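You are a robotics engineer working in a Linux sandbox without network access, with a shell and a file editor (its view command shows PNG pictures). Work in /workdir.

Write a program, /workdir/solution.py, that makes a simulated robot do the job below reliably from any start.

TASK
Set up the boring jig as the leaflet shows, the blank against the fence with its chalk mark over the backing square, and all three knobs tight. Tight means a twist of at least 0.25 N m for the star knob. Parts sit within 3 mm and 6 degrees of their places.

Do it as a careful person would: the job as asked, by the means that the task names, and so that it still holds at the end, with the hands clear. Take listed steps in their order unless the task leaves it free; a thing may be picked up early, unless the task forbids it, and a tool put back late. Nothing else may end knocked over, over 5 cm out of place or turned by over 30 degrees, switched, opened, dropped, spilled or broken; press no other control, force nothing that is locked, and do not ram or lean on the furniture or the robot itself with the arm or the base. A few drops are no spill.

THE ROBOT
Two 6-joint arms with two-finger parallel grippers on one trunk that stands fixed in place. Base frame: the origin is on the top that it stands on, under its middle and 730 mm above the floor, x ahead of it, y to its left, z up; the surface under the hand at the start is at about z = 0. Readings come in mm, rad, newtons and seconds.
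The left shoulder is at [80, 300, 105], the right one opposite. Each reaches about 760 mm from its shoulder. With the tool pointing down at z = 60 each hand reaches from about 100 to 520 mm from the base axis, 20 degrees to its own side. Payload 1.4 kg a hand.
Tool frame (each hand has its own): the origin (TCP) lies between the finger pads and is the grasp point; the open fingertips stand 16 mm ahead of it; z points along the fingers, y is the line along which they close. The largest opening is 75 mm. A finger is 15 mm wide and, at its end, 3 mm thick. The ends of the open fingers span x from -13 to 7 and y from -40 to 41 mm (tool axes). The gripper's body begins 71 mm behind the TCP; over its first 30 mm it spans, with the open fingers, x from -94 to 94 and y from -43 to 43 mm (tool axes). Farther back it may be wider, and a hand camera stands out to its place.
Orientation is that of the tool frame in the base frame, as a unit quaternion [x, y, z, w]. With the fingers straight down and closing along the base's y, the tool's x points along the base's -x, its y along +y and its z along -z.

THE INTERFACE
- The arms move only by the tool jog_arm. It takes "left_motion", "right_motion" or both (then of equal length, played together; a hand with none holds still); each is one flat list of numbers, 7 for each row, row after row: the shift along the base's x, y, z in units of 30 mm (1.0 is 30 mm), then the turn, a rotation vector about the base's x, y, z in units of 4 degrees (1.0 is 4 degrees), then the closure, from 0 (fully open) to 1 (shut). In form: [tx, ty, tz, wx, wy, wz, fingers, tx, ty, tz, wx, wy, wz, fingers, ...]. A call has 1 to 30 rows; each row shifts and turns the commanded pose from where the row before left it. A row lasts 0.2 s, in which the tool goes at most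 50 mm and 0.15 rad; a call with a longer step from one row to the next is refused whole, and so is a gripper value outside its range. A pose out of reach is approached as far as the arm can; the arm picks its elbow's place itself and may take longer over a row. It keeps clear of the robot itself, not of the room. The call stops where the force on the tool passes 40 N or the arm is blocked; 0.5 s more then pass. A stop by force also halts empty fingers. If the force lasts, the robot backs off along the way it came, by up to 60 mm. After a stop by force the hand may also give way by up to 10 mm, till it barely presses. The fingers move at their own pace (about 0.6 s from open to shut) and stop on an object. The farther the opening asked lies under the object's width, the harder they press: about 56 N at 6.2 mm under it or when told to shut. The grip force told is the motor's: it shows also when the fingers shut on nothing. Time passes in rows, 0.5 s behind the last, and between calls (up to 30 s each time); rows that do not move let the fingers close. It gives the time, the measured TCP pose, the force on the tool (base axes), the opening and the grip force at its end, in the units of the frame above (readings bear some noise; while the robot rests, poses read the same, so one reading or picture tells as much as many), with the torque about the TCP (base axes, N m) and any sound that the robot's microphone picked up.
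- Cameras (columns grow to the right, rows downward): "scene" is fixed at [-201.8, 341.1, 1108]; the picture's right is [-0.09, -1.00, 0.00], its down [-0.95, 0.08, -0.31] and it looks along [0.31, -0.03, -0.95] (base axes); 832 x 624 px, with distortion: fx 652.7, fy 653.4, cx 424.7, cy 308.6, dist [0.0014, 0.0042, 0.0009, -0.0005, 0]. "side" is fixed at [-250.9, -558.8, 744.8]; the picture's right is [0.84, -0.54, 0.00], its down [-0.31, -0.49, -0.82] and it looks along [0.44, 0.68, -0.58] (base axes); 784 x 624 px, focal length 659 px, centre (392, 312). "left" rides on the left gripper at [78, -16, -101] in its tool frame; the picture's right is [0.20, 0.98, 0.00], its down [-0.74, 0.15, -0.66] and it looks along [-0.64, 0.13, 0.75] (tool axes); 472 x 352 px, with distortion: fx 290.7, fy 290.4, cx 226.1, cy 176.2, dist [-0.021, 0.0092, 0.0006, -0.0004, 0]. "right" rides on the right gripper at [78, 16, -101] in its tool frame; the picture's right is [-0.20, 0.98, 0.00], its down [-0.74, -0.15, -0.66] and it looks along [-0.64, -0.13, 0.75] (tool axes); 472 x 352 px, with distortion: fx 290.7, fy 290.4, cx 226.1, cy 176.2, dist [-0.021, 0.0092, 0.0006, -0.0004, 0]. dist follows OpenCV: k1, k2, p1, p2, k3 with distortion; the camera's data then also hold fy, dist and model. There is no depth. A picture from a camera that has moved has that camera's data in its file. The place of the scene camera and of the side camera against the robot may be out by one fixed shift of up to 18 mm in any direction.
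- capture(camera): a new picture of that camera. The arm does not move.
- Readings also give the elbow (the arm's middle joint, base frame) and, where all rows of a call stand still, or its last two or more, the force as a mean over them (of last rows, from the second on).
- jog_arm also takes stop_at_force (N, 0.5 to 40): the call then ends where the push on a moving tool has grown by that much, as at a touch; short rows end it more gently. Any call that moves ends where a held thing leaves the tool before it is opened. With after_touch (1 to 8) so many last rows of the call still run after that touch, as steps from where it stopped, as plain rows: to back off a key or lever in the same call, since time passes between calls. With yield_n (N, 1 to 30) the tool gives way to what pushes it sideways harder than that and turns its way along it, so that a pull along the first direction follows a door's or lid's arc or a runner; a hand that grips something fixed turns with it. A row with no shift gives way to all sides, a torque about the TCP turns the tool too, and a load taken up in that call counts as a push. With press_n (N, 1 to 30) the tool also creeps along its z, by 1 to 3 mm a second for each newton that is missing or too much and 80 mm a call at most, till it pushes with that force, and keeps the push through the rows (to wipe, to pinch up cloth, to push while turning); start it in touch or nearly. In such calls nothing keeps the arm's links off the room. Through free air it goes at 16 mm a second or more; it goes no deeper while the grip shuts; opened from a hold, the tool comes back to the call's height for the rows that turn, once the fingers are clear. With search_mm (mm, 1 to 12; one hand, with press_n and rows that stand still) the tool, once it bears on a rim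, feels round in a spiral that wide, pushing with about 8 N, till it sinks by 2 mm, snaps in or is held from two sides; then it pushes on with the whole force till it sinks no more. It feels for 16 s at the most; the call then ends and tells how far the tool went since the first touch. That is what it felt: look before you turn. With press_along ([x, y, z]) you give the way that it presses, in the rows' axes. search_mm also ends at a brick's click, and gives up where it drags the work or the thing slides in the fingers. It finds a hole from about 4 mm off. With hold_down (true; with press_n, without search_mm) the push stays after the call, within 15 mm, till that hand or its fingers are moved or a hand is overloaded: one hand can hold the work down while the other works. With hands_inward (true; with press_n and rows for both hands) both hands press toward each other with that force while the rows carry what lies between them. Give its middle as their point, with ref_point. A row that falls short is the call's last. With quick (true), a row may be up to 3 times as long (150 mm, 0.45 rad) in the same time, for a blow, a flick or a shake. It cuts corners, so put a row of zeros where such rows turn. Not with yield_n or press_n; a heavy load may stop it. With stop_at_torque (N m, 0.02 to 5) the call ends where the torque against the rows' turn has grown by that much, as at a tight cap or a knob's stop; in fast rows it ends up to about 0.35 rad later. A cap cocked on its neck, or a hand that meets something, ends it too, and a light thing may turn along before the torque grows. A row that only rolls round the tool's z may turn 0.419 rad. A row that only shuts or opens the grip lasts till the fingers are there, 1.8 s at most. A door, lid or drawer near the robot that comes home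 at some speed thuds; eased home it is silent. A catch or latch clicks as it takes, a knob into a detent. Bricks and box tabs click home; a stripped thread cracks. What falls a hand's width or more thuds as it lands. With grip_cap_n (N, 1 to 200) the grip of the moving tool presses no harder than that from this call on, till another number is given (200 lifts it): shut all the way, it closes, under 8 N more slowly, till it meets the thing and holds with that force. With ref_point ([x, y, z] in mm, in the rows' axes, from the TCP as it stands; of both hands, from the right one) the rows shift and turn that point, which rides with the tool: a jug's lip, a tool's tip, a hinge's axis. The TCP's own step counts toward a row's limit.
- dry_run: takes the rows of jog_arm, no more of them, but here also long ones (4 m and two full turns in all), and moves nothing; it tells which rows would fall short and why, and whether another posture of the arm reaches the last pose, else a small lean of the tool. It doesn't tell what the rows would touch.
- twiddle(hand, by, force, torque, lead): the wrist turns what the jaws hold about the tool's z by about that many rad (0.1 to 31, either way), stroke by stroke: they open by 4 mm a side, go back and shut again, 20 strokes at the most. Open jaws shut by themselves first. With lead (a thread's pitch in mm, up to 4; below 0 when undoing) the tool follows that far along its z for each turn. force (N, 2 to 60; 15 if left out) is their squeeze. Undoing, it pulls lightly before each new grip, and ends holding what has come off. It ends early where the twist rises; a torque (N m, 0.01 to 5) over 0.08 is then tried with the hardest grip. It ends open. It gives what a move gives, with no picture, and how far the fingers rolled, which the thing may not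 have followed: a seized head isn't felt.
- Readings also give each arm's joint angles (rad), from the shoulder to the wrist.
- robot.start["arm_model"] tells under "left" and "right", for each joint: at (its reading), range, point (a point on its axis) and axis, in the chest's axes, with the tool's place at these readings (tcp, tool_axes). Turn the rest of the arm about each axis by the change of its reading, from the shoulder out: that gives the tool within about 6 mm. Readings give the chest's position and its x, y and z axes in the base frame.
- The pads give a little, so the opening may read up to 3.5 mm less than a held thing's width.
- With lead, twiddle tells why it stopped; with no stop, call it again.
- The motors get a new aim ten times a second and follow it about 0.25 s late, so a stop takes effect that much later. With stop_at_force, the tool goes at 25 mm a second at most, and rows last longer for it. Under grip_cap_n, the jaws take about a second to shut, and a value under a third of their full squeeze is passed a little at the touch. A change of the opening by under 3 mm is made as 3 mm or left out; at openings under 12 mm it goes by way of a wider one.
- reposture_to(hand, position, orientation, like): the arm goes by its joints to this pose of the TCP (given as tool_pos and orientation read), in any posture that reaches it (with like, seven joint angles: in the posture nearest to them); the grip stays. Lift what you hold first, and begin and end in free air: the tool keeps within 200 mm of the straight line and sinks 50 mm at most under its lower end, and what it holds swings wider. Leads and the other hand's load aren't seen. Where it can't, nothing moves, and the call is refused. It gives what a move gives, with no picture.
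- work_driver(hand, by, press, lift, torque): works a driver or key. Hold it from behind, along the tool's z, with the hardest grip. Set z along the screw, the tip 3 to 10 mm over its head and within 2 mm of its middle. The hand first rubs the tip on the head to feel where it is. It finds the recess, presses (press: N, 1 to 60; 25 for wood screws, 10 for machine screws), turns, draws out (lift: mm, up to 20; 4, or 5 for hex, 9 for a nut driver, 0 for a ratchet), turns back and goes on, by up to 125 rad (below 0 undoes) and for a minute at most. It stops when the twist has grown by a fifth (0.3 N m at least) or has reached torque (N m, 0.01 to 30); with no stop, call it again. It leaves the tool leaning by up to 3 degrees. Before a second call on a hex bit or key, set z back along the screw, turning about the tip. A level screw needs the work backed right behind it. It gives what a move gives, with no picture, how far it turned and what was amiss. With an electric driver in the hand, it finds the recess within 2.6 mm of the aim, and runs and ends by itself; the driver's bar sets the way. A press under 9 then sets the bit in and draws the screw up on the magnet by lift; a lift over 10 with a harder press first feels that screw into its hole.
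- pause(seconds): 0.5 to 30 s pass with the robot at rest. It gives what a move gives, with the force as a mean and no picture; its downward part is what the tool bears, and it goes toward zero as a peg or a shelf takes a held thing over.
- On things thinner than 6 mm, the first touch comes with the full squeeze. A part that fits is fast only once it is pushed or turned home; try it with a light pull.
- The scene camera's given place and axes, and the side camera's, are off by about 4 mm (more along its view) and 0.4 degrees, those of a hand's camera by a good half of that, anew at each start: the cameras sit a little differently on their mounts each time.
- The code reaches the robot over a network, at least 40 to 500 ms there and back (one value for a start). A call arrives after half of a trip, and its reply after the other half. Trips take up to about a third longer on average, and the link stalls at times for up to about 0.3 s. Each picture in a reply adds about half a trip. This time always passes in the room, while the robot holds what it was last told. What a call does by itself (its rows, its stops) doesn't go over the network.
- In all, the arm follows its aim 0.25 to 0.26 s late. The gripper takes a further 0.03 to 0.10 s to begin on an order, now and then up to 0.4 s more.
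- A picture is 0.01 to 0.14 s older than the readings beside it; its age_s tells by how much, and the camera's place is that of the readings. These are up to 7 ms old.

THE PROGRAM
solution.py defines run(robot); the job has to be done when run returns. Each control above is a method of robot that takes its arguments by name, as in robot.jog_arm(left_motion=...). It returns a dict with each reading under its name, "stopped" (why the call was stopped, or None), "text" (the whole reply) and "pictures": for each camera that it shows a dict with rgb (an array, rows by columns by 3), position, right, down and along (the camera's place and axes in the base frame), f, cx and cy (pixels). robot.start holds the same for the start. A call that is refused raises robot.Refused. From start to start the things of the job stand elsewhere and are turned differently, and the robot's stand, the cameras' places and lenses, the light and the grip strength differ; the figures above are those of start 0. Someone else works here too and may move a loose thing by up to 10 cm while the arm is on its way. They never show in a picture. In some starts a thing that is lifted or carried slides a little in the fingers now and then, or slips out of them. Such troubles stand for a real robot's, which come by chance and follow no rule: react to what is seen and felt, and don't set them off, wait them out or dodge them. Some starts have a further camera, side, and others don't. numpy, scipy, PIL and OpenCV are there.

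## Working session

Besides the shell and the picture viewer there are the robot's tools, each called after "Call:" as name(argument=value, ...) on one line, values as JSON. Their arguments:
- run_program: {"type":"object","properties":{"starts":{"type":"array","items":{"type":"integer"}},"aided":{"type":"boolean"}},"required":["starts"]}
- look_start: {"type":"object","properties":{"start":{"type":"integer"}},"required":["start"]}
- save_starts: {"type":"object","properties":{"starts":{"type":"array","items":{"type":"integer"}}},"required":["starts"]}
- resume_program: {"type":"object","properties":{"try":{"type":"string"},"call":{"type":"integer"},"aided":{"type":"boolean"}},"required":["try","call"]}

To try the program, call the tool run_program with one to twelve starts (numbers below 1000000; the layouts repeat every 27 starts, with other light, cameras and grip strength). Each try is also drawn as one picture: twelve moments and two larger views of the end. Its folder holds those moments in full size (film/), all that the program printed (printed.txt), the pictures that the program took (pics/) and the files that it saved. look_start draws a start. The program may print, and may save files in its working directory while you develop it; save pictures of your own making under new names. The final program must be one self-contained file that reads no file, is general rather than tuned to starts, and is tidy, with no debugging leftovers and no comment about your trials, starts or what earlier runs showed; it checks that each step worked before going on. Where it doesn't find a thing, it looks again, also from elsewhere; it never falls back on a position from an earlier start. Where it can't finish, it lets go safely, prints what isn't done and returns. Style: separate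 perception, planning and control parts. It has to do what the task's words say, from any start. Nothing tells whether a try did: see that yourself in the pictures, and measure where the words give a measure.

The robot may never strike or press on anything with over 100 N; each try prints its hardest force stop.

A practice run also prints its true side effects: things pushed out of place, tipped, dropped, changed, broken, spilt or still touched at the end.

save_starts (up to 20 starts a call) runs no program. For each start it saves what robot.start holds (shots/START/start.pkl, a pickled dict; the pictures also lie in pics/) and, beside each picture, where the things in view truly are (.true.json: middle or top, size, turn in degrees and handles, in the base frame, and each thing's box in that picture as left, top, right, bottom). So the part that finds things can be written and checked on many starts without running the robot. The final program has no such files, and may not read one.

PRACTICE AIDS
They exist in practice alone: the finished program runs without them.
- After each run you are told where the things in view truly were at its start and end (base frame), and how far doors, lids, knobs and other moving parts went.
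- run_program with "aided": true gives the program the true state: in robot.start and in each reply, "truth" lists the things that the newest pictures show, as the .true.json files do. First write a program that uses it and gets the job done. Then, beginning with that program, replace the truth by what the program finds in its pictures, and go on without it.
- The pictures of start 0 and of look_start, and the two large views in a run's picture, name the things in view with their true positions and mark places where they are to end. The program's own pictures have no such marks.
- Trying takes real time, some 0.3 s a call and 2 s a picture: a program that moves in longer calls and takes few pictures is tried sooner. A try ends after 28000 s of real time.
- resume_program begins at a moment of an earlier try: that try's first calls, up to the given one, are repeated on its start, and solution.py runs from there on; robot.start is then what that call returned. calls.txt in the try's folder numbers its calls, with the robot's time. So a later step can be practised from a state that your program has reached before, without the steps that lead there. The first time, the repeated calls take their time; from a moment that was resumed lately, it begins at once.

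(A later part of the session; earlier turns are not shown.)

```bash
cd /workdir; cat src/7_eyes.py
```

```text
# ======================================================================================
# Perception: keeping the world up to date
# ======================================================================================

STOCK = {BOARD: 1, FENCE: 1, BLANK: 1, HOLDER: 1, BAR: 1, SQUARE: 1, HEEL: 1, KNOB: 3, PIN: 2, WASHER: 2}
FACING_ROBOT = (-110 * DEG, -70 * DEG)


def yaw_of(T):
    return np.arctan2(T[1, 0], T[0, 0])


def levelled(T, z):
    return pose(rot_z(yaw_of(T)), (*T[:2, 3], z))


def resting(kind, leeway=30):
    """The prior of a thing at rest; a small thing's size in a picture tells its height too poorly to count."""
    return belief((.15, .15, leeway), (leeway, leeway, 0.15 if kind is WASHER else 1.5 if kind.shape.radius > 45 else 0.6))


def detect(view, kind, centre, radius, count, others=(), floor=0., rest=0, yaws=None, prior=None):
    """Sightings of a kind in one of its rests within a radius of a place, the best first."""
    found = []
    rest, prior = kind.rests[rest], resting(kind) if prior is None else prior
    for score, T in best_matches(view, kind, resting_poses(kind, rest, centre, floor, yaws), radius, count, others):
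        if score > 0.25:
            near = (yaw_of(T) - 0.12, yaw_of(T) + 0.12) if kind.shape.radius > 40 and kind is not BLANK else yaws
            poses = resting_poses(kind, rest, T[:3, 3], floor, near)
            starts = [best_matches(view, kind, poses, 4 * search_cell(kind) + 6, 1, others, by_colour)[0][1]
                      for by_colour in (1., 0.15)]  # a shadow can pass for a part of the thing by its colour
            starts = starts if np.abs(starts[0] - starts[1]).max() > 1e-6 else starts[:1]
            found.append(max((confirm(view, kind, T, prior, others) for T in starts), key=lambda seen: seen.merit))
    return sorted(found, key=lambda sighting: -sighting.merit)


class Eyes:
    """Takes pictures and keeps the world in step with them."""

    def __init__(self, robot, arms, world):
        self.robot, self.arms, self.world = robot, arms, world
        self.fixed_cameras = [name for name in ("scene", "side") if name in robot.start["pictures"]]
        self.corrections = {}
        self.bench_colours = {}
        self.glimpses = []  # sightings that were too weak to count

    def picture(self, camera):
        return self.robot.capture(camera=camera)["pictures"][camera]

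    def balance(self, camera, view):
        big = [solid for thing in self.world.things if thing.kind.shape.radius > 45 for solid in thing.solids()[:1]]
        colour = bench_colour(view, big + self.world.walls)
        if colour is not None:
            self.bench_colours[camera] = colour
        view.bench_colour = self.bench_colours.get(camera, log_colour(view.tone).mean((0, 1)))

    def hide_arm(self, view, arm):
        frames, margin = arm.model.frames(arm.joints), 4 if arm.model.calibrated else 12
        view.hide_balls(arm_balls(frames, arm.sign), margin)
        view.hide_solids([solid.moved(frames[6]) for solid in finger_solids(arm.opening) + [PALM]], margin + 4)

    def fixed_view(self, camera, picture=None):
        picture = picture or self.picture(camera)
        view = View(picture, self.corrections.get(camera, np.eye(4)) @ camera_pose(picture))
        for arm in self.arms:
            self.hide_arm(view, arm)
        view.hide_solids(STAND, 8)
        self.balance(camera, view)
        return view

    def shot(self, arm):
        picture = self.picture(arm.side)
        return Shot(picture, arm.joints, arm.opening, inverse(arm.read_pose) @ camera_pose(picture))

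    def hand_view(self, arm, shot=None):
        shot = shot or self.shot(arm)
        tool = arm.model.tool(shot.joints)
        view = View(shot.picture, tool @ arm.model.mount)
        view.hide_solids([solid.moved(tool) for solid in finger_solids(shot.opening) + [PALM]], 0.7)
        view.hide_solids(STAND, 0)
        self.balance(arm.side, view)
        return view

    def register(self, camera, view, seen):
        """Corrects a fixed camera's pose so that the base seen in it falls on the known base."""
        correction = self.world.base.T @ inverse(seen)
        self.corrections[camera] = correction @ self.corrections.get(camera, np.eye(4))
        view.T = correction @ view.T

    def base_in(self, view, near=None, radius=45):
        """The base as a fixed camera sees it, or None."""
        centre, radius = ((280, 150), (180, 600)) if near is None else (near[:3, 3], radius)
        found = detect(view, BASE, centre, radius, 5 if np.max(radius) > 50 else 1, self.world.fitted(), BASE_FEET,
                       yaws=FACING_ROBOT, prior=belief((.05, .05, 30), (30, 30, 10)))
        return found[0].T if found and found[0].merit > 0.6 and found[0].support > 0.45 else None

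    def find_leaflet(self, views):
        base, others = self.world.base.T, self.world.base.solids()[:1]
        found = [sighting for view in views
                 for sighting in detect(view, LEAFLET, base[:3, 3] + (310, 0, 0), (80, 170), 4, others, LEAFLET_FOOT,
                                        1, FACING_ROBOT, belief((.05, .05, 30), (30, 30, 1)))]
        best = max(found, key=lambda sighting: sighting.support * min(1, 0.5 + sighting.share), default=None)
        if best:
            log('leaflet', best.support, best.share, show(best.T))  #DEV
            self.world.things = [thing for thing in self.world.things if thing.kind is not LEAFLET]
            self.world.things.append(Thing(LEAFLET, best.T))

    def note(self, kind, sighting):
        """Enters a sighting as a new loose thing, or as news of one that was known there."""
        same = self.world.known_at(kind, sighting.T)
        if any(thing.seat is not None or thing.merit > sighting.merit for thing in same):
            return
        thing = same[0] if same else Thing(kind, sighting.T)
        thing.T, thing.merit = sighting.T, sighting.merit
        self.world.things += [] if same else [thing]
        for spare in sorted(self.world.loose(kind), key=lambda thing: -thing.merit)[self.wanted(kind):]:
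            self.world.forget(spare)
        self.world.forget_within(thing)

    def wanted(self, kind):
        return STOCK[kind] - sum(thing.kind is kind and thing.seat is not None for thing in self.world.things)

    def missing(self):
        return [kind for kind in STOCK if len(self.world.loose(kind)) < self.wanted(kind)]

    def search_on(self, view, kind, floor, at, radius, count, rest=0, prior=None, sought=None):
        """Sightings of a kind on the top at one height; what is known for sure is not taken for it."""
        world = self.world
        ground = BASE if floor > COLLAR_TOP else BOARD if floor > 0 else None
        sure = [thing for thing in world.things if thing is not sought and (
            thing.seat is not None or (thing.kind not in (ground, HOLDER) and thing.merit > 0.8
                                       and thing.kind.shape.radius > kind.shape.radius))]
        others = [solid for thing in sure for solid in thing.solids() if thing.seat is None or solid.high[2] > floor + 2.5]
        if ground is BASE:
            view = view.without(world.jig())
        return [sighting for sighting in detect(view, kind, at, radius, count, others, floor, rest, prior=prior)
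                if kind is BOARD or -3 < floor - world.floors(sighting.T[:3, 3], 5)[0] < 12
                or floor == 0 and len(world.floors(sighting.T[:3, 3], -5)) == 1]

    def scan(self, view, kinds, centre=None, radius=(310, 480), thorough=False):
        """Looks all over a picture for things of some kinds; if thorough, in every rest and on every top."""
        world = self.world
        centre = world.base.T[:3, 3] + (0, 30, 0) if centre is None else centre
        for kind in kinds:
            boards = [board.T[:3, 3] for board in world.loose(BOARD)]
            places = [(0., centre, radius)] if thorough or kind is not WASHER else []
            places += [(COLLAR_TOP, at, 85) for at in boards if kind is WASHER]
            places += [(BOARD_TOP, at, 85) for at in boards if kind is KNOB or (thorough and kind.shape.radius < 70)]
            places += [(BASE_HEIGHT, world.base.T[:3, 3], (90, 150))] if thorough and kind not in (BOARD, HOLDER) else []
            places += [(world.floors(top.T[:3, 3])[0], top.T[:3, 3], (25, 140)) for top in world.jig()
                       if thorough and top.kind is FENCE and kind.shape.radius < 30]
            for rest, place in itertools.product(range(len(kind.rests) if thorough else 1), places):
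                for sighting in self.search_on(view, kind, *place, STOCK[kind] + 2, rest):
                    if sighting.merit > (0.6 if thorough and sighting.support < 0.54 else 0.45):
                        self.note(kind, sighting)
                    elif thorough and sighting.merit > 0.25:
                        self.glimpses.append(sighting)

    def hints(self, count=4):
        """The places of the best glimpses that no known thing accounts for."""
        places = [thing.T[:3, 3] for thing in self.world.things if thing.kind.shape.radius < 45]
        known = len(places)
        for glimpse in sorted(self.glimpses, key=lambda glimpse: -glimpse.merit):
            if all(np.linalg.norm(glimpse.T[:3, 3] - place) > 25 for place in places):
                places.append(glimpse.T[:3, 3])
        return places[known:known + count]

    def unseen(self, view, places):
        """Of some places on the bench, those at which a small thing would not show whole in a view."""
        probes = (places[:, None] + np.array([(0, 0, 36), *raised(circle(15, sides=4), 1)])).reshape(-1, 3)
        shown = view.shows(view.pixels(probes)) & (view.depth(probes) > 50)
        for thing in self.world.things:
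            if thing.kind.shape.radius > 60:
                shown &= ~thing.solids()[0].hides(view.eye, probes)
        return places[~shown.reshape(-1, 5).all(1)]

    def blockers(self, thing):
        """The solids that may hide a thing's edges; the base hides what is sunk into it."""
        solids = [solid for other in self.world.things if other is not thing and other.kind is not BASE
                  and (other.kind is not WASHER or thing.kind is not FENCE) for solid in other.solids()]
        if thing.seat is not None and thing.kind in (SQUARE, PIN, HEEL):
            solids.append(self.world.base.solids()[0].moved(pose(at=-UP * 0.5)))
        return solids

    def jig_support(self, view, fit, hidden_by):
        """How well a picture bears out a fit of the base; small details count as much as its long edges."""
        world, move = self.world, fit.T @ inverse(self.world.base.T)
        parts = [(fit, 80)]
        for thing in world.jig():
            others = [solid.moved(move) for solid in self.blockers(thing)] + hidden_by
            shape, play = (BASE_DETAILS, 0.1) if thing is world.base else (thing.kind.shape, 0.3)
            if thing.kind not in (KNOB, WASHER):
                parts.append((fit_shape([view], shape, move @ thing.T, belief((.02,) * 3, (play,) * 3), others, (2, 2)),
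                              120 if thing is world.base else 30))
        weights = [min(part.count, most) for part, most in parts]
        return np.dot([part.support for part, _ in parts], weights) / max(sum(weights), 120)

    def track_base(self, view, hidden_by=()):
        """Fits the base in a hand camera's picture; it stays where it was unless a place nearby is clearly better."""
        world, hidden_by = self.world, list(hidden_by)
        level = levelled(world.base.T, BASE_HEIGHT)

        def fitted_from(start):
            others = [solid.moved(start @ inverse(level)) for solid in world.fitted()]
            others += world.solids(*world.jig()) + hidden_by
            fit = fit_shape([view], BASE.shape, start, belief((.4, .4, 2), (4, 4, 1.2)), others, (7, 5, 3, 2, 2),
                            levelled(start, BASE_HEIGHT))
            return self.jig_support(view, fit, hidden_by), fit

        support, fit = fitted_from(level)
        log('  base', support, fit.support, fit.count, np.r_[(fit.T - world.base.T)[:3, 3], np.degrees(turn_of(fit.T[:3, :3] @ rot_z(np.pi / 2)))])  #DEV
        for spread in (6, 13, 3):
            if spread == 3 or support < 0.55:
                starts = [shifted(levelled(fit.T, BASE_HEIGHT), (*shift, 0)) for shift in circle(spread, sides=8)]
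                other = max(map(fitted_from, starts), key=lambda option: option[0])
                if other[0] > support + 0.05:
                    support, fit = other
                    log('  or base', support, fit.support, fit.count, np.r_[(fit.T - world.base.T)[:3, 3], np.degrees(turn_of(fit.T[:3, :3] @ rot_z(np.pi / 2)))])  #DEV
        self.last = support  #DEV
        found = support > (0.33 if distance(fit.T, world.base.T) < 2.5 else 0.46)
        if found:
            world.set_base(fit.T)
        return found

    def first_base_fit(self, view, rough):
        """Fits the base in the picture of a hand whose pose is still in doubt."""
        base, others = self.world.base.T, self.world.fitted()
        prior = belief((4, 4, 10), (40, 40, 20))
        doubts = [(0, 0, 0)]
        if rough:
            doubts = itertools.product((0, -4 * DEG, 4 * DEG), (0, -4 * DEG, 4 * DEG), (0, -14, 14))
        fits, camera = [], view.T
        for roll, pitch, height in doubts:
            view.T = nudged(camera, np.array([roll, pitch, 0, 0, 0, height]))
            poses = resting_poses(BASE, BASE.rests[0], base[:3, 3], BASE_FEET, (yaw_of(base) - 0.1, yaw_of(base) + 0.1))
            T = best_matches(view, BASE, poses, 60 if rough else 24)[0][1]
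            moved = [solid.moved(T @ inverse(base)) for solid in others]
            fit = fit_shape([view], BASE.shape, T, prior, moved, (12, 9, 6, 4, 3, 2, 2))
            fits.append((view.T, fit))
            if fit.support > 0.62 and fit.count > 200:
                break
        else:
            view.T = camera
            fits.append((camera, fit_shape([view], BASE.shape, base, prior, others, (9, 6, 4, 3, 2, 2))))
        return max(fits, key=lambda pair: pair[1].support * min(1, pair[1].count / 200))

    def calibrate(self, arm, shots):
        """Fits an arm's model to its pictures of the base; tells whether enough of them showed it."""
        world = self.world
        first = not any(other.model.calibrated for other in self.arms)
        start = levelled(world.base.T, BASE_HEIGHT)
        freedom = np.array([15, 15, 0.5 * DEG]) if first else np.array([0.5, 0.5, 0.1 * DEG])
        arm.model.mount = camera_mount(shots)
        sightings = {}
        for i in list(range(len(shots))) * 2:
            if i not in sightings:
                used, fit = self.first_base_fit(self.hand_view(arm, shots[i]), rough=len(sightings) < 3)
                log('  calibration view', i, fit.support, fit.count, show(fit.T))  #DEV
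                if fit.support > 0.5 and fit.count > 100:
                    sightings[i] = (shots[i].joints, used, fit)
                    base, misses = arm.model.calibrate(list(sightings.values()), start, freedom)
                    if len(sightings) > 2 and misses.max() > 6:
                        del sightings[list(sightings)[misses.argmax()]]
                        base, _ = arm.model.calibrate(list(sightings.values()), start, freedom)
                    world.set_base(base)
        keep('calibration_' + arm.side, [(q, used, fit.T, fit.information) for q, used, fit in sightings.values()], arm.model.mount, world.base.T)  #DEV
        correction = world.base.T @ inverse(start)
        for thing in world.things:
            if thing is not world.base and thing.seat is None:
                thing.T = correction @ thing.T
        self.corrections = {camera: correction @ T for camera, T in self.corrections.items()}
        arm.model.calibrated = len(sightings) >= 4
        return arm.model.calibrated

    def examine(self, view, thing, radius):
        """The best sighting of a loose thing near where it is thought to be, in any of its rests, or None."""
        kind, at = thing.kind, thing.T[:3, 3]
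        floors = self.world.floors(at, radius)
        if kind is WASHER and BOARD_TOP in floors:
            floors = [COLLAR_TOP] + floors
        prior = belief((12, 12, 30), (30, 30, 2)) if kind is KNOB else resting(kind)
        alike = [thing.T, thing.T @ pose(rot_z(np.pi))] if kind is BLANK else [thing.T]
        fitted = self.world.fitted()
        found = [confirm(view, kind, T, prior, fitted) for T in alike]
        for rest in range(len(kind.rests)):
            for floor in floors:
                found += [seen for seen in self.search_on(view, kind, floor, at, radius, 1 + (radius > 40), rest, prior, thing)
                          if set(self.world.known_at(kind, seen.T)) <= {thing}]
            found.sort(key=lambda seen: -seen.merit - 0.1 * (abs(seen.T[2, 3] - at[2]) < 4)
                       - 0.1 * (kind is HEEL and abs(seen.T[2, 2]) > 0.9))  # it looks much the same on its side
            if found[0].merit > 0.85 and found[0].support > 0.6:
                break
        log('  examine', kind.name, np.array([(s.merit, s.support, s.contrast) for s in found[:2]]).ravel(), np.r_[difference(nearest_alike(kind, found[0].T, thing.T), thing.T)[3:], np.degrees(difference(nearest_alike(kind, found[0].T, thing.T), thing.T)[:3])] if found else '')  #DEV
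        if kind in (FENCE, BLANK, BAR):
            found = [confirm(view, kind, slid_lengthwise(view, kind, found[0].T, thing.T, fitted), prior, fitted)]
            log('  slid', found[0].merit, found[0].support, found[0].contrast, found[0].share, (found[0].T - thing.T)[:3, 3])  #DEV
        for seen in found:
            if seen.merit > 0.4 and seen.support > (0.3 if seen.contrast > 0.5 else 0.42):
                return seen
            if distance(seen.T, thing.T) < 8 and seen.support > 0.47 and seen.contrast > 0.1:  # as wood on wood is
                return seen
        return None

    def study(self, view, thing):
        """Updates a loose thing and its neighbours from a close view; tells whether the thing showed."""
        sighting = self.examine(view, thing, 18) or self.examine(view, thing, 110)
        snap(view, 'study', [(thing.kind.shape, sighting.T if sighting else thing.T)])  #DEV
        if sighting is None:
            return False
        thing.T = tidied(thing.kind, sighting.T)
        for other in self.world.things:
            if (other is not thing and other.seat is None and other.kind in STOCK
                    and min(solid.gap(apply(thing.T, thing.kind.points)).min() for solid in other.solids()) < 45):
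                sighting = self.examine(view, other, 14)
                if sighting and sighting.support > 0.56:
                    stayed = in_place(nearest_alike(other.kind, sighting.T, other.T), other.T, 15, 15)
                    other.T = tidied(other.kind, sighting.T) if sighting.share > (0.3 if stayed else 0.75) else other.T
        return True

    def in_hand(self, view, arm):
        """Fits the held thing: close to where it was in the fingers, unless the picture shows that it has slid."""
        tool, shape = arm.tool, arm.load.kind.shape
        expected, axes = tool @ arm.held, tool[:3, :3]
        view = view.without(self.world.jig(), [solid.moved(expected) for solid in shape.solids])
        fit = fit_shape([view], shape, expected, belief((.3, .5, .3), (.5, .3, .4), axes), reaches=(4, 3, 2, 2))
        log('  in hand', fit.support, fit.count, axes.T @ difference(fit.T, expected)[3:], np.degrees(axes.T @ difference(fit.T, expected)[:3]))  #DEV
        if fit.support > 0.58 and distance(fit.T, expected) < 1:
            return fit

        def worth(option):
            return option.support * min(1, option.count / max(fit.count, 1))

        def unlikeliness(option):
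            return 0.3 * np.linalg.norm(difference(option.T, expected)[:3]) + 0.004 * distance(option.T, expected)

        outs = [out for out in (0, -3, 3, 7, 11, 15, 19) if arm.load_points[:, 2].min() + out < 17]
        starts = [tool @ nudged(arm.held, np.array([0, tilt * DEG, 0, aside, 0, out]))
                  for aside, out, tilt in itertools.product((0, -4, 4, -9, 9), outs, (0, -7, 7, -16, 16))
                  if abs(aside) < 0.4 * shape.radius]
        slid = max((fit_shape([view], shape, start, belief((.4, 5, .4), (2, .3, 2), axes), reaches=(6, 4, 2.5, 2, 2))
                    for start in starts), key=lambda option: worth(option) - unlikeliness(option), default=fit)
        log('  or slid', slid.support, slid.count, axes.T @ difference(slid.T, expected)[3:], np.degrees(axes.T @ difference(slid.T, expected)[:3]))  #DEV
        return slid if worth(slid) - unlikeliness(slid) > fit.support + 0.12 else fit

    def seen_at(self, view, part):
        """A fit of a part at or near its seat, with no support if it is not there; None if the view cannot tell."""
        kind, others = part.kind, self.blockers(part)
        seated = fit_shape([view], kind.shape, part.T, belief((.3, .3, 2), (1, 1, .4)), others)
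        if seated.count < 30:
            return None
        starts = [shifted(part.T, shift) for shift in ((0, 0, 0), (0, 0, 6), *raised(circle(5, sides=6), 2))]
        free = max((fit_shape([view], kind.shape, T, belief((4, 4, 10), (5, 5, 3)), others) for T in starts),
                   key=lambda fit: fit.support * min(1, fit.count / seated.count))
        free.T = nearest_alike(kind, free.T, part.T)
        log('  seen', kind.name, seated.support, seated.count, difference(seated.T, part.T)[3:], 'free', free.support, difference(free.T, part.T)[3:], np.degrees(difference(free.T, part.T)[:3]))  #DEV
        if free.support > max(seated.support + 0.22, 0.55) and free.T[2, 3] > part.T[2, 3] - 2:
            return free
        return Fit(nearest_alike(kind, seated.T, part.T), seated.support if seated.support > 0.3 else 0.)
```

```bash
cd /workdir; cat src/3_things.py src/9_arm.py
```

```text
# ======================================================================================
# Models: the jig and its parts
# ======================================================================================

def line_edges(a, b, spacing=1.5):
    """Samples (point, direction) along a straight edge."""
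    a, b = np.asarray(a, float), np.asarray(b, float)
    count = max(1, round(np.linalg.norm(b - a) / spacing))
    along = (np.arange(count)[:, None] + 0.5) / count
    return np.hstack([a + along * (b - a), np.tile(unit(b - a), (count, 1))])


def loop_edges(outline, z):
    points = raised(outline, z)
    return np.vstack([line_edges(a, b) for a, b in zip(points, np.roll(points, -1, 0))])


class Shape:
    """A rigid shape: prisms along z, with marks on them whose edges show in a picture."""

    def __init__(self, prisms, marks=(), solids=None):
        self.prisms = prisms
        self.solids = solids or [Solid.prism(*prism) for prism in prisms]
        rims = [loop_edges(outline, z) for outline, *heights in prisms for z in heights]
        self.fixed_edges = np.vstack(rims + list(marks))
        self.corners = np.vstack([solid.corners for solid in self.solids] or [self.fixed_edges[:, :3]])
        self.radius = np.linalg.norm(self.corners, axis=1).max()

    def edges(self, eye):
        """Edge samples for an eye given in the shape's frame, with the upright edges of its contour."""
        found = [self.fixed_edges]
        for outline, bottom, top in self.prisms:
            sides, sight = np.roll(outline, -1, 0) - outline, eye[:2] - outline
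            facing = sides[:, 1] * sight[:, 0] > sides[:, 0] * sight[:, 1]
            shown = np.ones(4, bool) if len(outline) == 4 else facing != np.roll(facing, 1)
            found += [line_edges((*p, bottom), (*p, top)) for p in outline[shown]]
        return np.vstack(found)


def block(length, width, height, marks=()):
    return Shape([(rectangle(length, width), -height / 2, height / 2)], marks)


def bore(radius, height, at=(0, 0)):
    return [loop_edges(circle(radius, at), z) for z in (-height / 2, height / 2)]


def washer():
    """Its side mirrors the surroundings, so only the edges of its top count."""
    return Shape([], [loop_edges(circle(r), 1.5) for r in (12.1, 4.35)], [Solid.prism(circle(12), -1.5, 1.5)])


def star_knob():
    angles = np.arange(60) * 6 * DEG
    lobes = np.abs(np.cos(3 * angles)) ** 2.14
    outline = np.c_[np.cos(angles), np.sin(angles)] * (15 + 6 * lobes)[:, None]
    arms = [outline[(np.r_[-3:4, 27:34] + 10 * k) % 60] for k in range(3)]
    hub = (circle(10), -12, 0)
    solids = [Solid.prism(part, 0, 12) for part in arms + [circle(15)]] + [Solid.prism(*hub)]
    return Shape([(outline, 0, 12), hub], bore(4.2, 24) + bore(6.1, 24), solids)


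BASE_HEIGHT, BASE_FEET = 38, 2
POCKET, HEEL_POCKET, CLAMP_STUD = (-30, 10), (35, -69), (35, -35)
FENCE_STUDS = ((-115, 53.4), (115, 53.4))
INNER_HOLES, OUTER_HOLES = ((-70.7, 10), (80.7, 10)), ((-105, 10), (115, 10))
STUD_TOPS = {FENCE_STUDS[0]: 40, FENCE_STUDS[1]: 40, CLAMP_STUD: 43}
MARK_OFFSET = -35.9
FINGER_NOTCHES = [Solid.box(xs, ys, (-BASE_HEIGHT, top)) for xs, ys, top in (
    ((-150, 150), (-90, 90), -12), ((-150, -43), (-90, 90), 0), ((-17, 150), (-90, 90), 0),
    ((-43, -17), (-90, -33), 0), ((-43, -17), (53, 90), 0))]


def jig_base(outline=True):
    """The base, or only its studs and recesses; its frame lies on its top, with the fence's side toward +y."""
    a, b, c = 25.6, 13, 43
    half = np.array([(-a, -a), (-b, -a), (-b, -c), (b, -c), (b, -a), (a, -a)])
    recesses = [np.vstack([half, -half]) + POCKET, rectangle(37.3, 25.4, HEEL_POCKET)]
    recesses += [circle(5.8, hole) for hole in INNER_HOLES + OUTER_HOLES]
    studs = [(circle(4, stud, 16), 0, top) for stud, top in STUD_TOPS.items()]
    slab = [(rectangle(300, 180), BASE_FEET - BASE_HEIGHT, 0)] if outline else []
    return Shape(slab + studs, [loop_edges(r, 0) for r in recesses])


@dataclass(eq=False)
class Kind:
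    """A kind of thing.

    colour: warmth, tint and lightness (see log_colour), each less that of the bench top.
    folds: how many turns about z leave it looking the same (0 for a round thing).
    rests: its usual resting poses on a flat top, as (rotation, height of its origin).
    """
    name: str
    shape: Shape
    colour: tuple
    folds: int
    rests: list = field(default_factory=list)

    def __post_init__(self):
        self.rests = [(R, -(self.shape.corners @ R[2]).min()) for R in [np.eye(3)] + self.rests]
        self.width = np.ptp(self.shape.corners[:, :2], axis=0).min()
        self.points = np.vstack([solid.surface(8) for solid in self.shape.solids if self.shape.radius < 145]
                                or [self.shape.corners])


BASE = Kind("base", jig_base(), (.29, -.09, .12), 1)
BASE_DETAILS = jig_base(outline=False)
SQUARE = Kind("backing square", block(50, 50, 12), (.46, -.06, -.17), 4)
FENCE = Kind("fence", block(280, 40, 30, bore(4.5, 30, (-115, 0)) + bore(4.5, 30, (115, 0))), (.45, -.05, .03), 2)
WASHER = Kind("washer", washer(), (-.11, .045, -.1), 0)
KNOB = Kind("star knob", star_knob(), (-.07, .055, -1.12), 6, [rot_x(50 * DEG), rot_x(90 * DEG), rot_x(180 * DEG)])
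PIN = Kind("stop pin", Shape([(circle(10), -2, 18), (circle(5), -18, -2)]), (-.8, .1, -.4), 0,
           [rot_x(90 * DEG), rot_x(180 * DEG)])
HEEL = Kind("heel block", block(36, 24, 26), (.21, -.07, .25), 2, [rot_x(90 * DEG), rot_y(90 * DEG)])
BLANK = Kind("blank", block(130, 46, 22, [loop_edges(circle(r, (MARK_OFFSET, 0), 36), 11) for r in (17.9, 20.1)]),
             (.27, .11, -.55), 1)
BAR = Kind("clamp bar", block(94, 28, 14, bore(4.5, 14)), (.85, .8, -.68), 2)
BOARD = Kind("knob board", block(160, 124, 15), (.23, .01, -.65), 2)
HOLDER = Kind("pin holder", block(90, 40, 20), (.24, .02, -.5), 2)
LEAFLET = Kind("leaflet", block(420, 300, 2, [loop_edges(rectangle(114, 68, (126, -105)), 1)]), (-.05, .01, .35), 1,
               [rot_x(60 * DEG)])
LEAFLET_FOOT, BOARD_TOP, COLLAR_TOP = 7, 15, 23
# About the base's middle: the walls behind and to the left, and the next workplace with its own leaflet.
SURROUNDS = [Solid.box((470, 770), (-1500, 1500), (0, 1500)), Solid.box((-1000, 1500), (535, 835), (0, 1500)),
             Solid.box((-50, 470), (-1500, -464), (0, 42)), Solid.box((235, 470), (-1500, -585), (0, 280))]


@dataclass(eq=False)
class Thing:
    """A thing in the room. Once it is fitted to the jig, seat is its pose in the base's frame."""
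    kind: Kind
    T: np.ndarray
    merit: float = 1.
    seat: np.ndarray = None
    attempts: int = 0

    def solids(self):
        return [solid.moved(self.T) for solid in self.kind.shape.solids]


class World:
    """What is known of the bench."""

    def __init__(self):
        self.base = None
        self.things = []
        self.walls = []

    def set_base(self, T):
        if self.base is None:
            self.base = Thing(BASE, T)
            self.things.append(self.base)
            self.walls = [solid.moved(pose(at=(*T[:2, 3], 0))) for solid in SURROUNDS]
        self.base.T = T
        for thing in self.things:
            if thing.seat is not None:
                thing.T = T @ thing.seat

    def loose(self, kind):
        return [thing for thing in self.things if thing.kind is kind and thing.seat is None]

    def known_at(self, kind, T):
        """The things of a kind that are thought to take up a place."""
        return [thing for thing in self.things if thing.kind is kind and distance(thing.T, T) < max(0.9 * kind.width, 30)]

    def forget(self, thing):
        if thing in self.things:
            self.things.remove(thing)

    def forget_within(self, thing):
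        """Forgets the smaller loose things that were thought to be where this one is."""
        if thing in self.things and thing.kind is not HOLDER and thing.merit > 0.8:
            self.things = [other for other in self.things if other.seat is not None
                           or other.kind.shape.radius >= thing.kind.shape.radius
                           or thing.solids()[0].gap(other.T[:3, 3]) > -2]

    def solids(self, *left_out):
        return [solid for thing in self.things if thing not in left_out for solid in thing.solids()]

    def jig(self):
        """The base and the parts that are on it."""
        return [thing for thing in self.things if thing is self.base or thing.seat is not None]

    def fitted(self):
        """The solids of the parts that are on the jig."""
        return [solid for thing in self.things if thing.seat is not None for solid in thing.solids()]

    def bare_places(self):
        """Places all over the bench about the base at which a small thing would have room."""
        grid = np.stack(np.meshgrid(np.arange(-290, 300, 25.), np.arange(-440, 450, 25.), [0.]), -1).reshape(-1, 3)
        grid[:, :2] += self.base.T[:2, 3]
        for solid in self.solids() + STAND:
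            grid = grid[~solid.hides(self.base.T[:3, 3] + UP * 1e4, grid, skin=-12)]
        return grid[grid[:, 0] > -20]

    def floors(self, point, reach=0):
        """The heights of the flat tops at or near a point, from the highest down to the bench."""
        tops = []
        for thing in self.things:
            if thing.kind in (BASE, BOARD) or (thing.kind in (FENCE, BLANK) and thing.seat is not None):
                slab = thing.solids()[0]
                if slab.gap(np.r_[point[:2], (slab.low + slab.high)[2] / 2]) < reach:
                    tops.append(BOARD_TOP if thing.kind is BOARD else BASE_HEIGHT + 2 * (
                        0 if thing is self.base else thing.kind.rests[0][1]))
        return sorted(tops, reverse=True) + [0]
# ======================================================================================
# Control: one arm
# ======================================================================================

class Trouble(Exception):
    """A step did not work out; it may be tried again."""


class OutOfReach(Trouble):
    """The arm cannot get to a pose."""


class Arm:
    """Moves one arm by true tool poses and keeps its latest readings."""
    SHAKE = np.array([.6, .5, -.5, .5, .5, .5]) * DEG
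    MOST_TRIM = np.array([1.2, 1.4, 1.4, 1.4, 1.2, 2]) * DEG

    def __init__(self, robot, side):
        self.robot, self.side, self.sign = robot, side, SIDES[side]
        self.model = ArmModel(self.sign)
        self.slack, self.swing = 0., robot.start[side + "_joint angles"][0]
        self.read(robot.start)
        self.aim = self.read_pose
        self.trim, self.lessons = np.zeros(6), 0
        self.asked_opening = FULL_OPENING
        self.load, self.held, self.width = None, None, 0.

    def read(self, reply):
        """Takes in a reply; the tool's position refines the joint angles, which come coarsely rounded."""
        self.posture = [float(angle) for angle in reply[self.side + "_joint angles"]]
        q = np.delete(self.posture, 2)
        slopes = position_slopes(q, self.sign)
        miss = reply[self.side + "_tool_pos"] - link_frames(q, self.sign)[6][:3, 3]
        q = q + slopes.T @ np.linalg.solve(slopes @ slopes.T + 1e4 * np.eye(3), miss)
        self.read_pose = link_frames(q, self.sign)[6]
        play = self.model.SWING_PLAY
        self.slack, self.swing = np.clip(self.slack - (q[0] - self.swing), -play, play), q[0]
        self.joints = q + np.r_[self.slack, np.zeros(5)]
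        self.opening = reply[self.side + "_opening"]
        self.force = np.array(reply[self.side + "_contact_force"])
        self.torque = np.array(reply[self.side + "_torque"])
        self.reply = reply  #DEV

    @property
    def tool(self):
        return self.model.tool(self.joints)

    @property
    def load_points(self):
        """Points on the held thing in the tool frame, or None."""
        return self.load and apply(self.held, self.load.kind.points)

    def hold(self, thing, T):
        """Notes that the fingers have closed on a thing, which lies at T in the tool frame."""
        self.load, self.held, self.width = thing, T, self.opening

    @property
    def aim_joints(self):
        q = solve_joints(self.aim, self.sign)
        return self.joints if q is None else q

    def joints_for(self, T):
        q = self.model.joints_for(T)
        if q is None:
            raise OutOfReach("a pose is out of reach")
        return q

    def rows(self, path, opening):
        """The motion argument that leads from the present aim through joint poses, and the aim that it ends at."""
        rows, aim = [], self.aim
        for q in path:
            T = link_frames(q, self.sign)[6]
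            step, aim = difference(T, aim), T
            rows += [*step[3:] / 30, *step[:3] / (4 * DEG), 1 - opening / FULL_OPENING]
        return {self.side + "_motion": [float(value) for value in rows]}, aim

    def may_reach(self, above, q, opening):
        """Asks the robot whether its guard lets the arm come down to a pose."""
        over = np.r_[above[0], 0, 1.6, 1.45, np.pi / 2, above[5]]
        path = np.vstack([np.linspace(self.aim_joints, over, 5)[1:], np.linspace(over, above, 4)[1:],
                          np.linspace(above, q + (q - above) * 0.1, 3)[1:]])
        try:
            answer = self.robot.dry_run(**self.rows(path, opening)[0])
        except self.robot.Refused:
            return False
        log('    dry run', answer["text"][:90])  #DEV
        return f" {len(path)} (" not in answer["text"]

    def play(self, path, **options):
        """Sends the arm through joint poses, one to a row; tells whether it ran to the end."""
        for first in range(0, len(path), 30):
            part, start = path[first:first + 30], self.aim_joints
            motion, aim = self.rows(part, self.asked_opening)
            try:
                reply = self.robot.jog_arm(**motion, **options)
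            except self.robot.Refused as refusal:
                raise Trouble(f"a move was refused ({refusal})") from refusal
            self.read(reply)
            done = not reply["stopped"] and distance(aim, self.read_pose) < 25
            if done:
                self.aim = aim
            elif "measured one" in (reply["stopped"] or ""):
                self.aim = self.read_pose
            else:  # the aim has stayed on the path, as far along it as the arm got
                trail = np.vstack([np.linspace(a, b, 10) for a, b in zip([start, *part], part)])
                q = min(trail, key=lambda q: np.linalg.norm(q - self.trim - self.joints))
                self.aim = link_frames(q, self.sign)[6]
            if not done: log('   stopped:', reply["stopped"], distance(aim, self.read_pose), self.force)  #DEV
            if self.load and self.opening < self.width - 6:
                raise Trouble(f"the {self.load.kind.name} has slipped")
            if not done:
                return False
        return True

    def arrive(self, path):
        """Plays a path and ends it with a fading shake, so that friction and play leave the joints at their aims."""
        done = self.play(path[:-1] + [path[-1] + self.SHAKE * (-1) ** k * (1 - k / 6) for k in range(7)])
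        self.slack, self.joints = 0., np.r_[self.swing, self.joints[1:]]
        return done

    def travel(self, waypoints):
        """Moves through joint waypoints in free air."""
        path, start = [], self.aim_joints
        for q in waypoints:
            q = q + self.trim
            probes = [link_frames(start + (q - start) * k / 8, self.sign)[6] for k in range(9)]
            steps = np.array([difference(b, a) for a, b in zip(probes, probes[1:])])
            longest = max(np.linalg.norm(steps[:, 3:], axis=1).max() / 34,
                          np.linalg.norm(steps[:, :3], axis=1).max() / 0.115)
            path += list(np.linspace(start, q, int(8 * longest) + 2)[1:])
            start = q
        if not self.arrive(path):
            self.rest()
            raise Trouble("the arm was stopped on its way")
        log('    travel', len(path), (self.aim - self.read_pose)[:3, 3])  #DEV
        self.lessons = 0
        self.learn(waypoints[-1])

    def learn(self, goal):
        """Trims the aims by what the joints are short of a goal in free air, more warily each time.

        More than sag and friction can account for means that the robot's aim is no longer the one noted here.
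        """
        change = (goal - self.joints) * max(1 / (self.lessons + 1.6), 0.25)
        self.trim = self.trim + np.clip(change, -0.6 * DEG, 0.6 * DEG)
        self.lessons += 1
        sag = 12 if self.load and self.load.kind is FENCE else 7.5
        if distance(self.aim, self.read_pose) > sag or (np.abs(self.trim) > self.MOST_TRIM).any():
            self.trim, self.lessons = np.zeros(6), 0
            self.rest()

    def rest(self):
        """Commands the pose that the arm is in, so that the aim is known again."""
        log('   adrift', (self.aim - self.read_pose)[:3, 3], self.force)  #DEV
        self.aim = self.read_pose
        with contextlib.suppress(self.robot.Refused):
            self.read(self.robot.reposture_to(
                hand=self.side, position=self.aim[:3, 3].tolist(), like=self.posture,
                orientation=Rotation.from_matrix(self.aim[:3, :3]).as_quat().tolist()))
            log('   rested', (self.aim - self.read_pose)[:3, 3])  #DEV

    def aims(self, poses):
        return [self.joints_for(T) + self.trim for T in poses]

    def line(self, T, pace):
        """The joint aims along a straight line from where the tool is to T."""
        start = self.tool
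        step = difference(T, start)
        count = int(max(np.linalg.norm(step[3:]) / pace, np.linalg.norm(step[:3]) / 0.1)) + 1
        return self.aims(nudged(start, step * k / count) for k in range(1, count + 1))

    def glide(self, T, pace=10., **options):
        """Moves the tool along a straight line; tells whether it ran to the end."""
        return self.play(self.line(T, pace), **options)

    def lift(self, height, pace=10.):
        """Raises the tool straight by a height; at the end of its reach it leans outward a little, or rises less."""
        outward = np.cross(unit(np.r_[self.tool[:2, 3] - shoulder(self.sign)[:2], 0]), UP)
        for rise, lean in itertools.product(np.arange(height, 0, -2), (0, 0.15 * DEG, 0.35 * DEG)):
            with contextlib.suppress(OutOfReach):
                return self.glide(nudged(self.tool, np.r_[outward * lean, UP] * rise), pace)

    def ease(self, T, pace=10.):
        return self.arrive(self.line(T, pace))

    def settle(self, T, tolerance):
        """Brings the tool to T in free air."""
        for attempt in range(1, 5):
            self.ease(T)
            miss = (T - self.tool)[:3, 3]
            log('    settle', miss, np.degrees(self.trim))  #DEV
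            self.learn(self.joints_for(T))
            if self.lessons and (np.linalg.norm(miss * (1, 1, 0.5)) < tolerance or min(attempt, self.lessons) > 1):
                break

    def creep(self, T, tolerance=1.3):
        """Brings the tool to T and makes up what it is short by plain steps, which friction keeps from overshooting."""
        self.ease(T)
        aim = T
        for _ in range(3):
            miss = (T - self.tool)[:3, 3]
            log('    creep', miss, self.force)  #DEV
            if np.linalg.norm(miss) < tolerance:
                break
            aim = shifted(aim, np.clip(miss, -2.5, 2.5))
            self.play(self.aims([aim]))

    def lifts_freely(self):
        """Pulls upward lightly; tells whether the hand rose, and stops pulling if it did not."""
        before = self.tool
        self.lift(7, 4)
        log('    pull', (self.tool - before)[:3, 3], self.force, self.torque[2], self.opening)  #DEV
        if (self.tool - before)[2, 3] > 2.7:
            return True
        self.glide(before)
        return False

    def grip(self, opening):
        if opening != self.asked_opening:
            self.asked_opening = float(np.clip(opening, 0, FULL_OPENING))
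            self.play([self.aim_joints])
```

```bash
cd /workdir; cat build.py dev_tail.py x_drop.py t_drop.py; cat src/0_head.py; cat ed.py; cat m.py fn.sh t_v.py
```

```text
import glob,sys,re,base64,zlib
final='final' in sys.argv
parts=[f for f in sorted(glob.glob('/workdir/src/*.py'))]
text='\n\n'.join(open(f).read().rstrip('\n')+'\n' for f in parts)
dev=text+'\n\n'+open('/workdir/dev_tail.py').read()
open('/workdir/sol.py','w').write(dev)
extra=[a for a in sys.argv[1:] if a.endswith('.py')]
if final: out=''.join(l.replace('#FINAL ','') for l in text.splitlines(True) if not l.rstrip().endswith('#DEV'))
else:
    out=dev+''.join('\n\n'+open(f).read() for f in extra)
    for a in sys.argv[1:]:
        if a.endswith('.pkl'): out+='\nSTATE=%r\n'%base64.b64encode(zlib.compress(open(a,'rb').read()))
        elif '=' in a: out+='\n'+a+'\n'
compile(out,'solution.py','exec')
if 'offline' not in sys.argv: open('/workdir/solution.py','w').write(out)
print(len(out.splitlines()),'lines')
import sys, pickle, io, time, base64, zlib, os
np.set_printoptions(linewidth=200, suppress=True, precision=2)
_LOG = []; _REC = []; SKIP = (); LIMIT = 3600
def log(*a):
    if not _REC and "LOUD" not in os.environ: return
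    if not _LOG: _LOG.append(open('log.txt', 'w'))
    print('%d/%.0f' % (_REC[0].n, _REC[0].t) if _REC else '', *[round(float(x), 2) if isinstance(x, (float, np.floating)) else x for x in a], file=_LOG[0], flush=True)
def show(T): return np.r_[T[:3, 3], np.degrees(turn_of(T[:3, :3]))]
def keep(name, *data):
    if _REC: pickle.dump(data, open(name + '.pkl', 'wb'))
def overlay(view, things, zoom=1.5, others=()):
    im = cv2.resize(view.rgb[..., ::-1], None, fx=zoom, fy=zoom, interpolation=cv2.INTER_CUBIC)
    for c in cv2.findContours(view.hidden.astype(np.uint8), cv2.RETR_LIST, cv2.CHAIN_APPROX_SIMPLE)[0]:
        cv2.polylines(im, [(c * zoom).astype(np.int32)], True, (255, 128, 0), 1)
    for k, (shape, T) in enumerate(things):
        uv = visible_edges(view, shape, T, others)[1]
        for p in uv: cv2.circle(im, tuple(np.round(((p + .5) * zoom - .5) * 16).astype(int).tolist()), 10, ((0, 255, 0), (0, 0, 255))[k % 2], -1, cv2.LINE_AA, 4)
    return im
def snap(view, name, things, others=()):
    if _REC:
        cv2.imwrite('o_%04d_%s.jpg' % (_REC[0].n, name), overlay(view, things, 1.5, others))
        pickle.dump((view.T, view.focal, view.centre, view.lens, view.bench_colour, cv2.imencode('.png', view.rgb)[1], cv2.imencode('.png', view.hidden)[1], [T for _, T in things]), open('v_%04d_%s.pkl' % (_REC[0].n, name), 'wb'))
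class Rec:
    def __init__(s, robot, n=0): s._r = robot; s.n = n; s.t = 0; s.start = robot.start; s.Refused = robot.Refused; _REC[:] = [s]
    def __getattr__(s, k):
        f = getattr(s._r, k)
        def g(**a):
            if s.t > LIMIT: raise SystemExit
            r = f(**a); s.n += 1; s.t = r.get('time', s.t); return r
        return g
class _P(pickle.Pickler):
    def persistent_id(s, o):
        if isinstance(o, Rec): return 'robot'
        if isinstance(o, Kind): return 'kind ' + o.name
        if isinstance(o, type) and globals().get(o.__name__) is o and o.__module__ == Kind.__module__: return 'class ' + o.__name__
class _U(pickle.Unpickler):
    def persistent_load(s, i):
        if i == 'robot': return _REC[0] if _REC else None
        if i[:5] == 'class': return globals()[i[6:]]
        return next(k for k in list(globals().values()) if isinstance(k, Kind) and k.name == i[5:])
_DONE = [0]
def checkpoint(hands, **extra):
    if not _REC: return
    _DONE[0] = extra.setdefault('done', _DONE[0])
    for a in hands.arms: a.reply = {k: v for k, v in a.reply.items() if k != 'pictures'}
    with open('state_%04d.pkl' % _REC[0].n, 'wb') as f: _P(f).dump(dict(hands=hands, n=_REC[0].n, **extra))
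def restore(robot, blob):
    Rec(robot); d = _U(io.BytesIO(zlib.decompress(base64.b64decode(blob)))).load(); _REC[0].n = d['n']
    job = Job.__new__(Job); h = job.hands = d['hands']; job.world, job.eyes, job.planner = h.world, h.eyes, h.planner
    job.parts = {}; job.steps = leaflet_steps(); job.done = _DONE[0] = d['done']
    return job, d
_run = run
def run(robot):
    try:
        if 'STATE' in globals():
            job, d = restore(robot, STATE)
            return experiment(job, d) if 'experiment' in globals() else job.work()
        _run(Rec(robot))
    except SystemExit: log('exit')
    except Exception:
        import traceback; log(traceback.format_exc()); print(traceback.format_exc()[-300:])
_DROP = [False]; _RNG = np.random.default_rng(int(time.time() * 1000) % 100000 + os.getpid())
_arrive = Arm.arrive
def arrive(self, path):
    if self.load and _DROP[0]:
        _DROP[0] = False
        k = int(_RNG.integers(0, min(len(path), 15)))
        if k: self.play(path[:k])
        log('DROP', self.load.kind.name, k, len(path), (self.tool @ self.held)[:3, 3])
        self.asked_opening = min(self.width + 14, 75); self.play([path[k]])
        self.asked_opening = 0; self.play([path[k]])
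    return _arrive(self, path)
Arm.arrive = arrive
Hands.tighten = lambda self, knob, seat: None
Job.ATTEMPTS = 5
def work(self):
    self.survey()
    for step in self.steps:
        checkpoint(self.hands, done=self.done); log('STEP', step.name); self.planner.shunned.clear()
        _DROP[0] = step.kind.name not in globals().get('SPARE', ())
        try: self.persist(self.fit, step)
        except Trouble as t:
            log('FAILED', step.name, t); print('FAILED', step.name, t)
            if step.kind is FENCE: return
        self.done += 1
Job.work = work
import builtins
def print(*a, **k):
    if not str(a[0]).startswith('Trying'): builtins.print(*a, **k)
import glob,re,sys
for f in sorted(glob.glob('runs/%s_*/log.txt'%sys.argv[1])):
    steps=[]
    for l in open(f):
        if ' STEP ' in l: steps.append([l.split()[0].split('/')[0]+' '+l.split('STEP')[1].strip(),'',[],False])
        elif not steps: continue
        elif ' DROP ' in l: steps[-1][1]=l.split()[0].split('/')[0]+' '+l[l.index('['):].strip()
        elif 'TROUBLE' in l and 'slipped' not in l: steps[-1][2].append(l.split('/')[0]+':'+re.sub('the |is ','',l.split('TROUBLE')[1].strip())[-22:])
        elif 'FAILED' in l: steps[-1][3]=True
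    for s in steps:
        if s[3] or (len(s[2])>1 and len(sys.argv)>2): print(f[9:-8],'FAIL' if s[3] else 'ok',s[0],'| drop',s[1],'|',' '.join(s[2]))
"""Sets up the boring jig as its leaflet shows.

Lengths are in mm and poses are 4 x 4 matrices in the robot's base frame. The file has five parts:
geometry, models (of the robot and of the things), perception, planning and control.
"""
import contextlib
import copy
import itertools
from dataclasses import dataclass, field, replace

import cv2
import numpy as np
from scipy.optimize import least_squares
from scipy.spatial import ConvexHull
from scipy.spatial.transform import Rotation
def sub(path, old, new, count=1):
    path='/workdir/src/'+path+'.py'; s=open(path).read(); assert old in s, (path, old[:60]); open(path,'w').write(s.replace(old,new,count))
def between(path, a, b, new):
    path='/workdir/src/'+path+'.py'; s=open(path).read(); i=s.index(a); j=s.index(b,i) if b else len(s); open(path,'w').write(s[:i]+new+s[j:])
import sys,glob,cv2
from mont import mont
# m.py cols scale run:call ...
cols=int(sys.argv[1]); sc=float(sys.argv[2]); ims=[];lab=[]
for a in sys.argv[3:]:
    r,c=a.split(':')
    for k in c.split(','):
        for f in sorted(glob.glob('runs/%s/o_%04d_*.jpg'%(r,int(k))))[:1]:
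            im=cv2.imread(f); s=sc*708/im.shape[1]; ims.append(cv2.resize(im,(int(708*sc),int(528*sc)),interpolation=cv2.INTER_AREA)); lab.append(r[4:]+' '+f.split('/o_')[1][:-4])
mont(ims,cols,'v/a.png',lab)
f () 
{ 
    awk -F/ -v a=$2 -v b=$3 '$1+0>=a && $1+0<=b' runs/$1/log.txt | grep -v 'travel\|settle' | cut -c1-${4:-150}
}
from sol import *
import pickle, glob
def loadv(f):
    T, focal, centre, lens, bc, png, hid, Ts = pickle.load(open(f,'rb'))
    v = View(dict(rgb=cv2.imdecode(png,1), f=focal[0], fy=focal[1], cx=centre[0], cy=centre[1], dist=lens), T)
    v.hidden = cv2.imdecode(hid,0); v.bench_colour = bc
    return v, Ts
def state(f):
    import sol
    return sol._U(open(f,'rb')).load()
```

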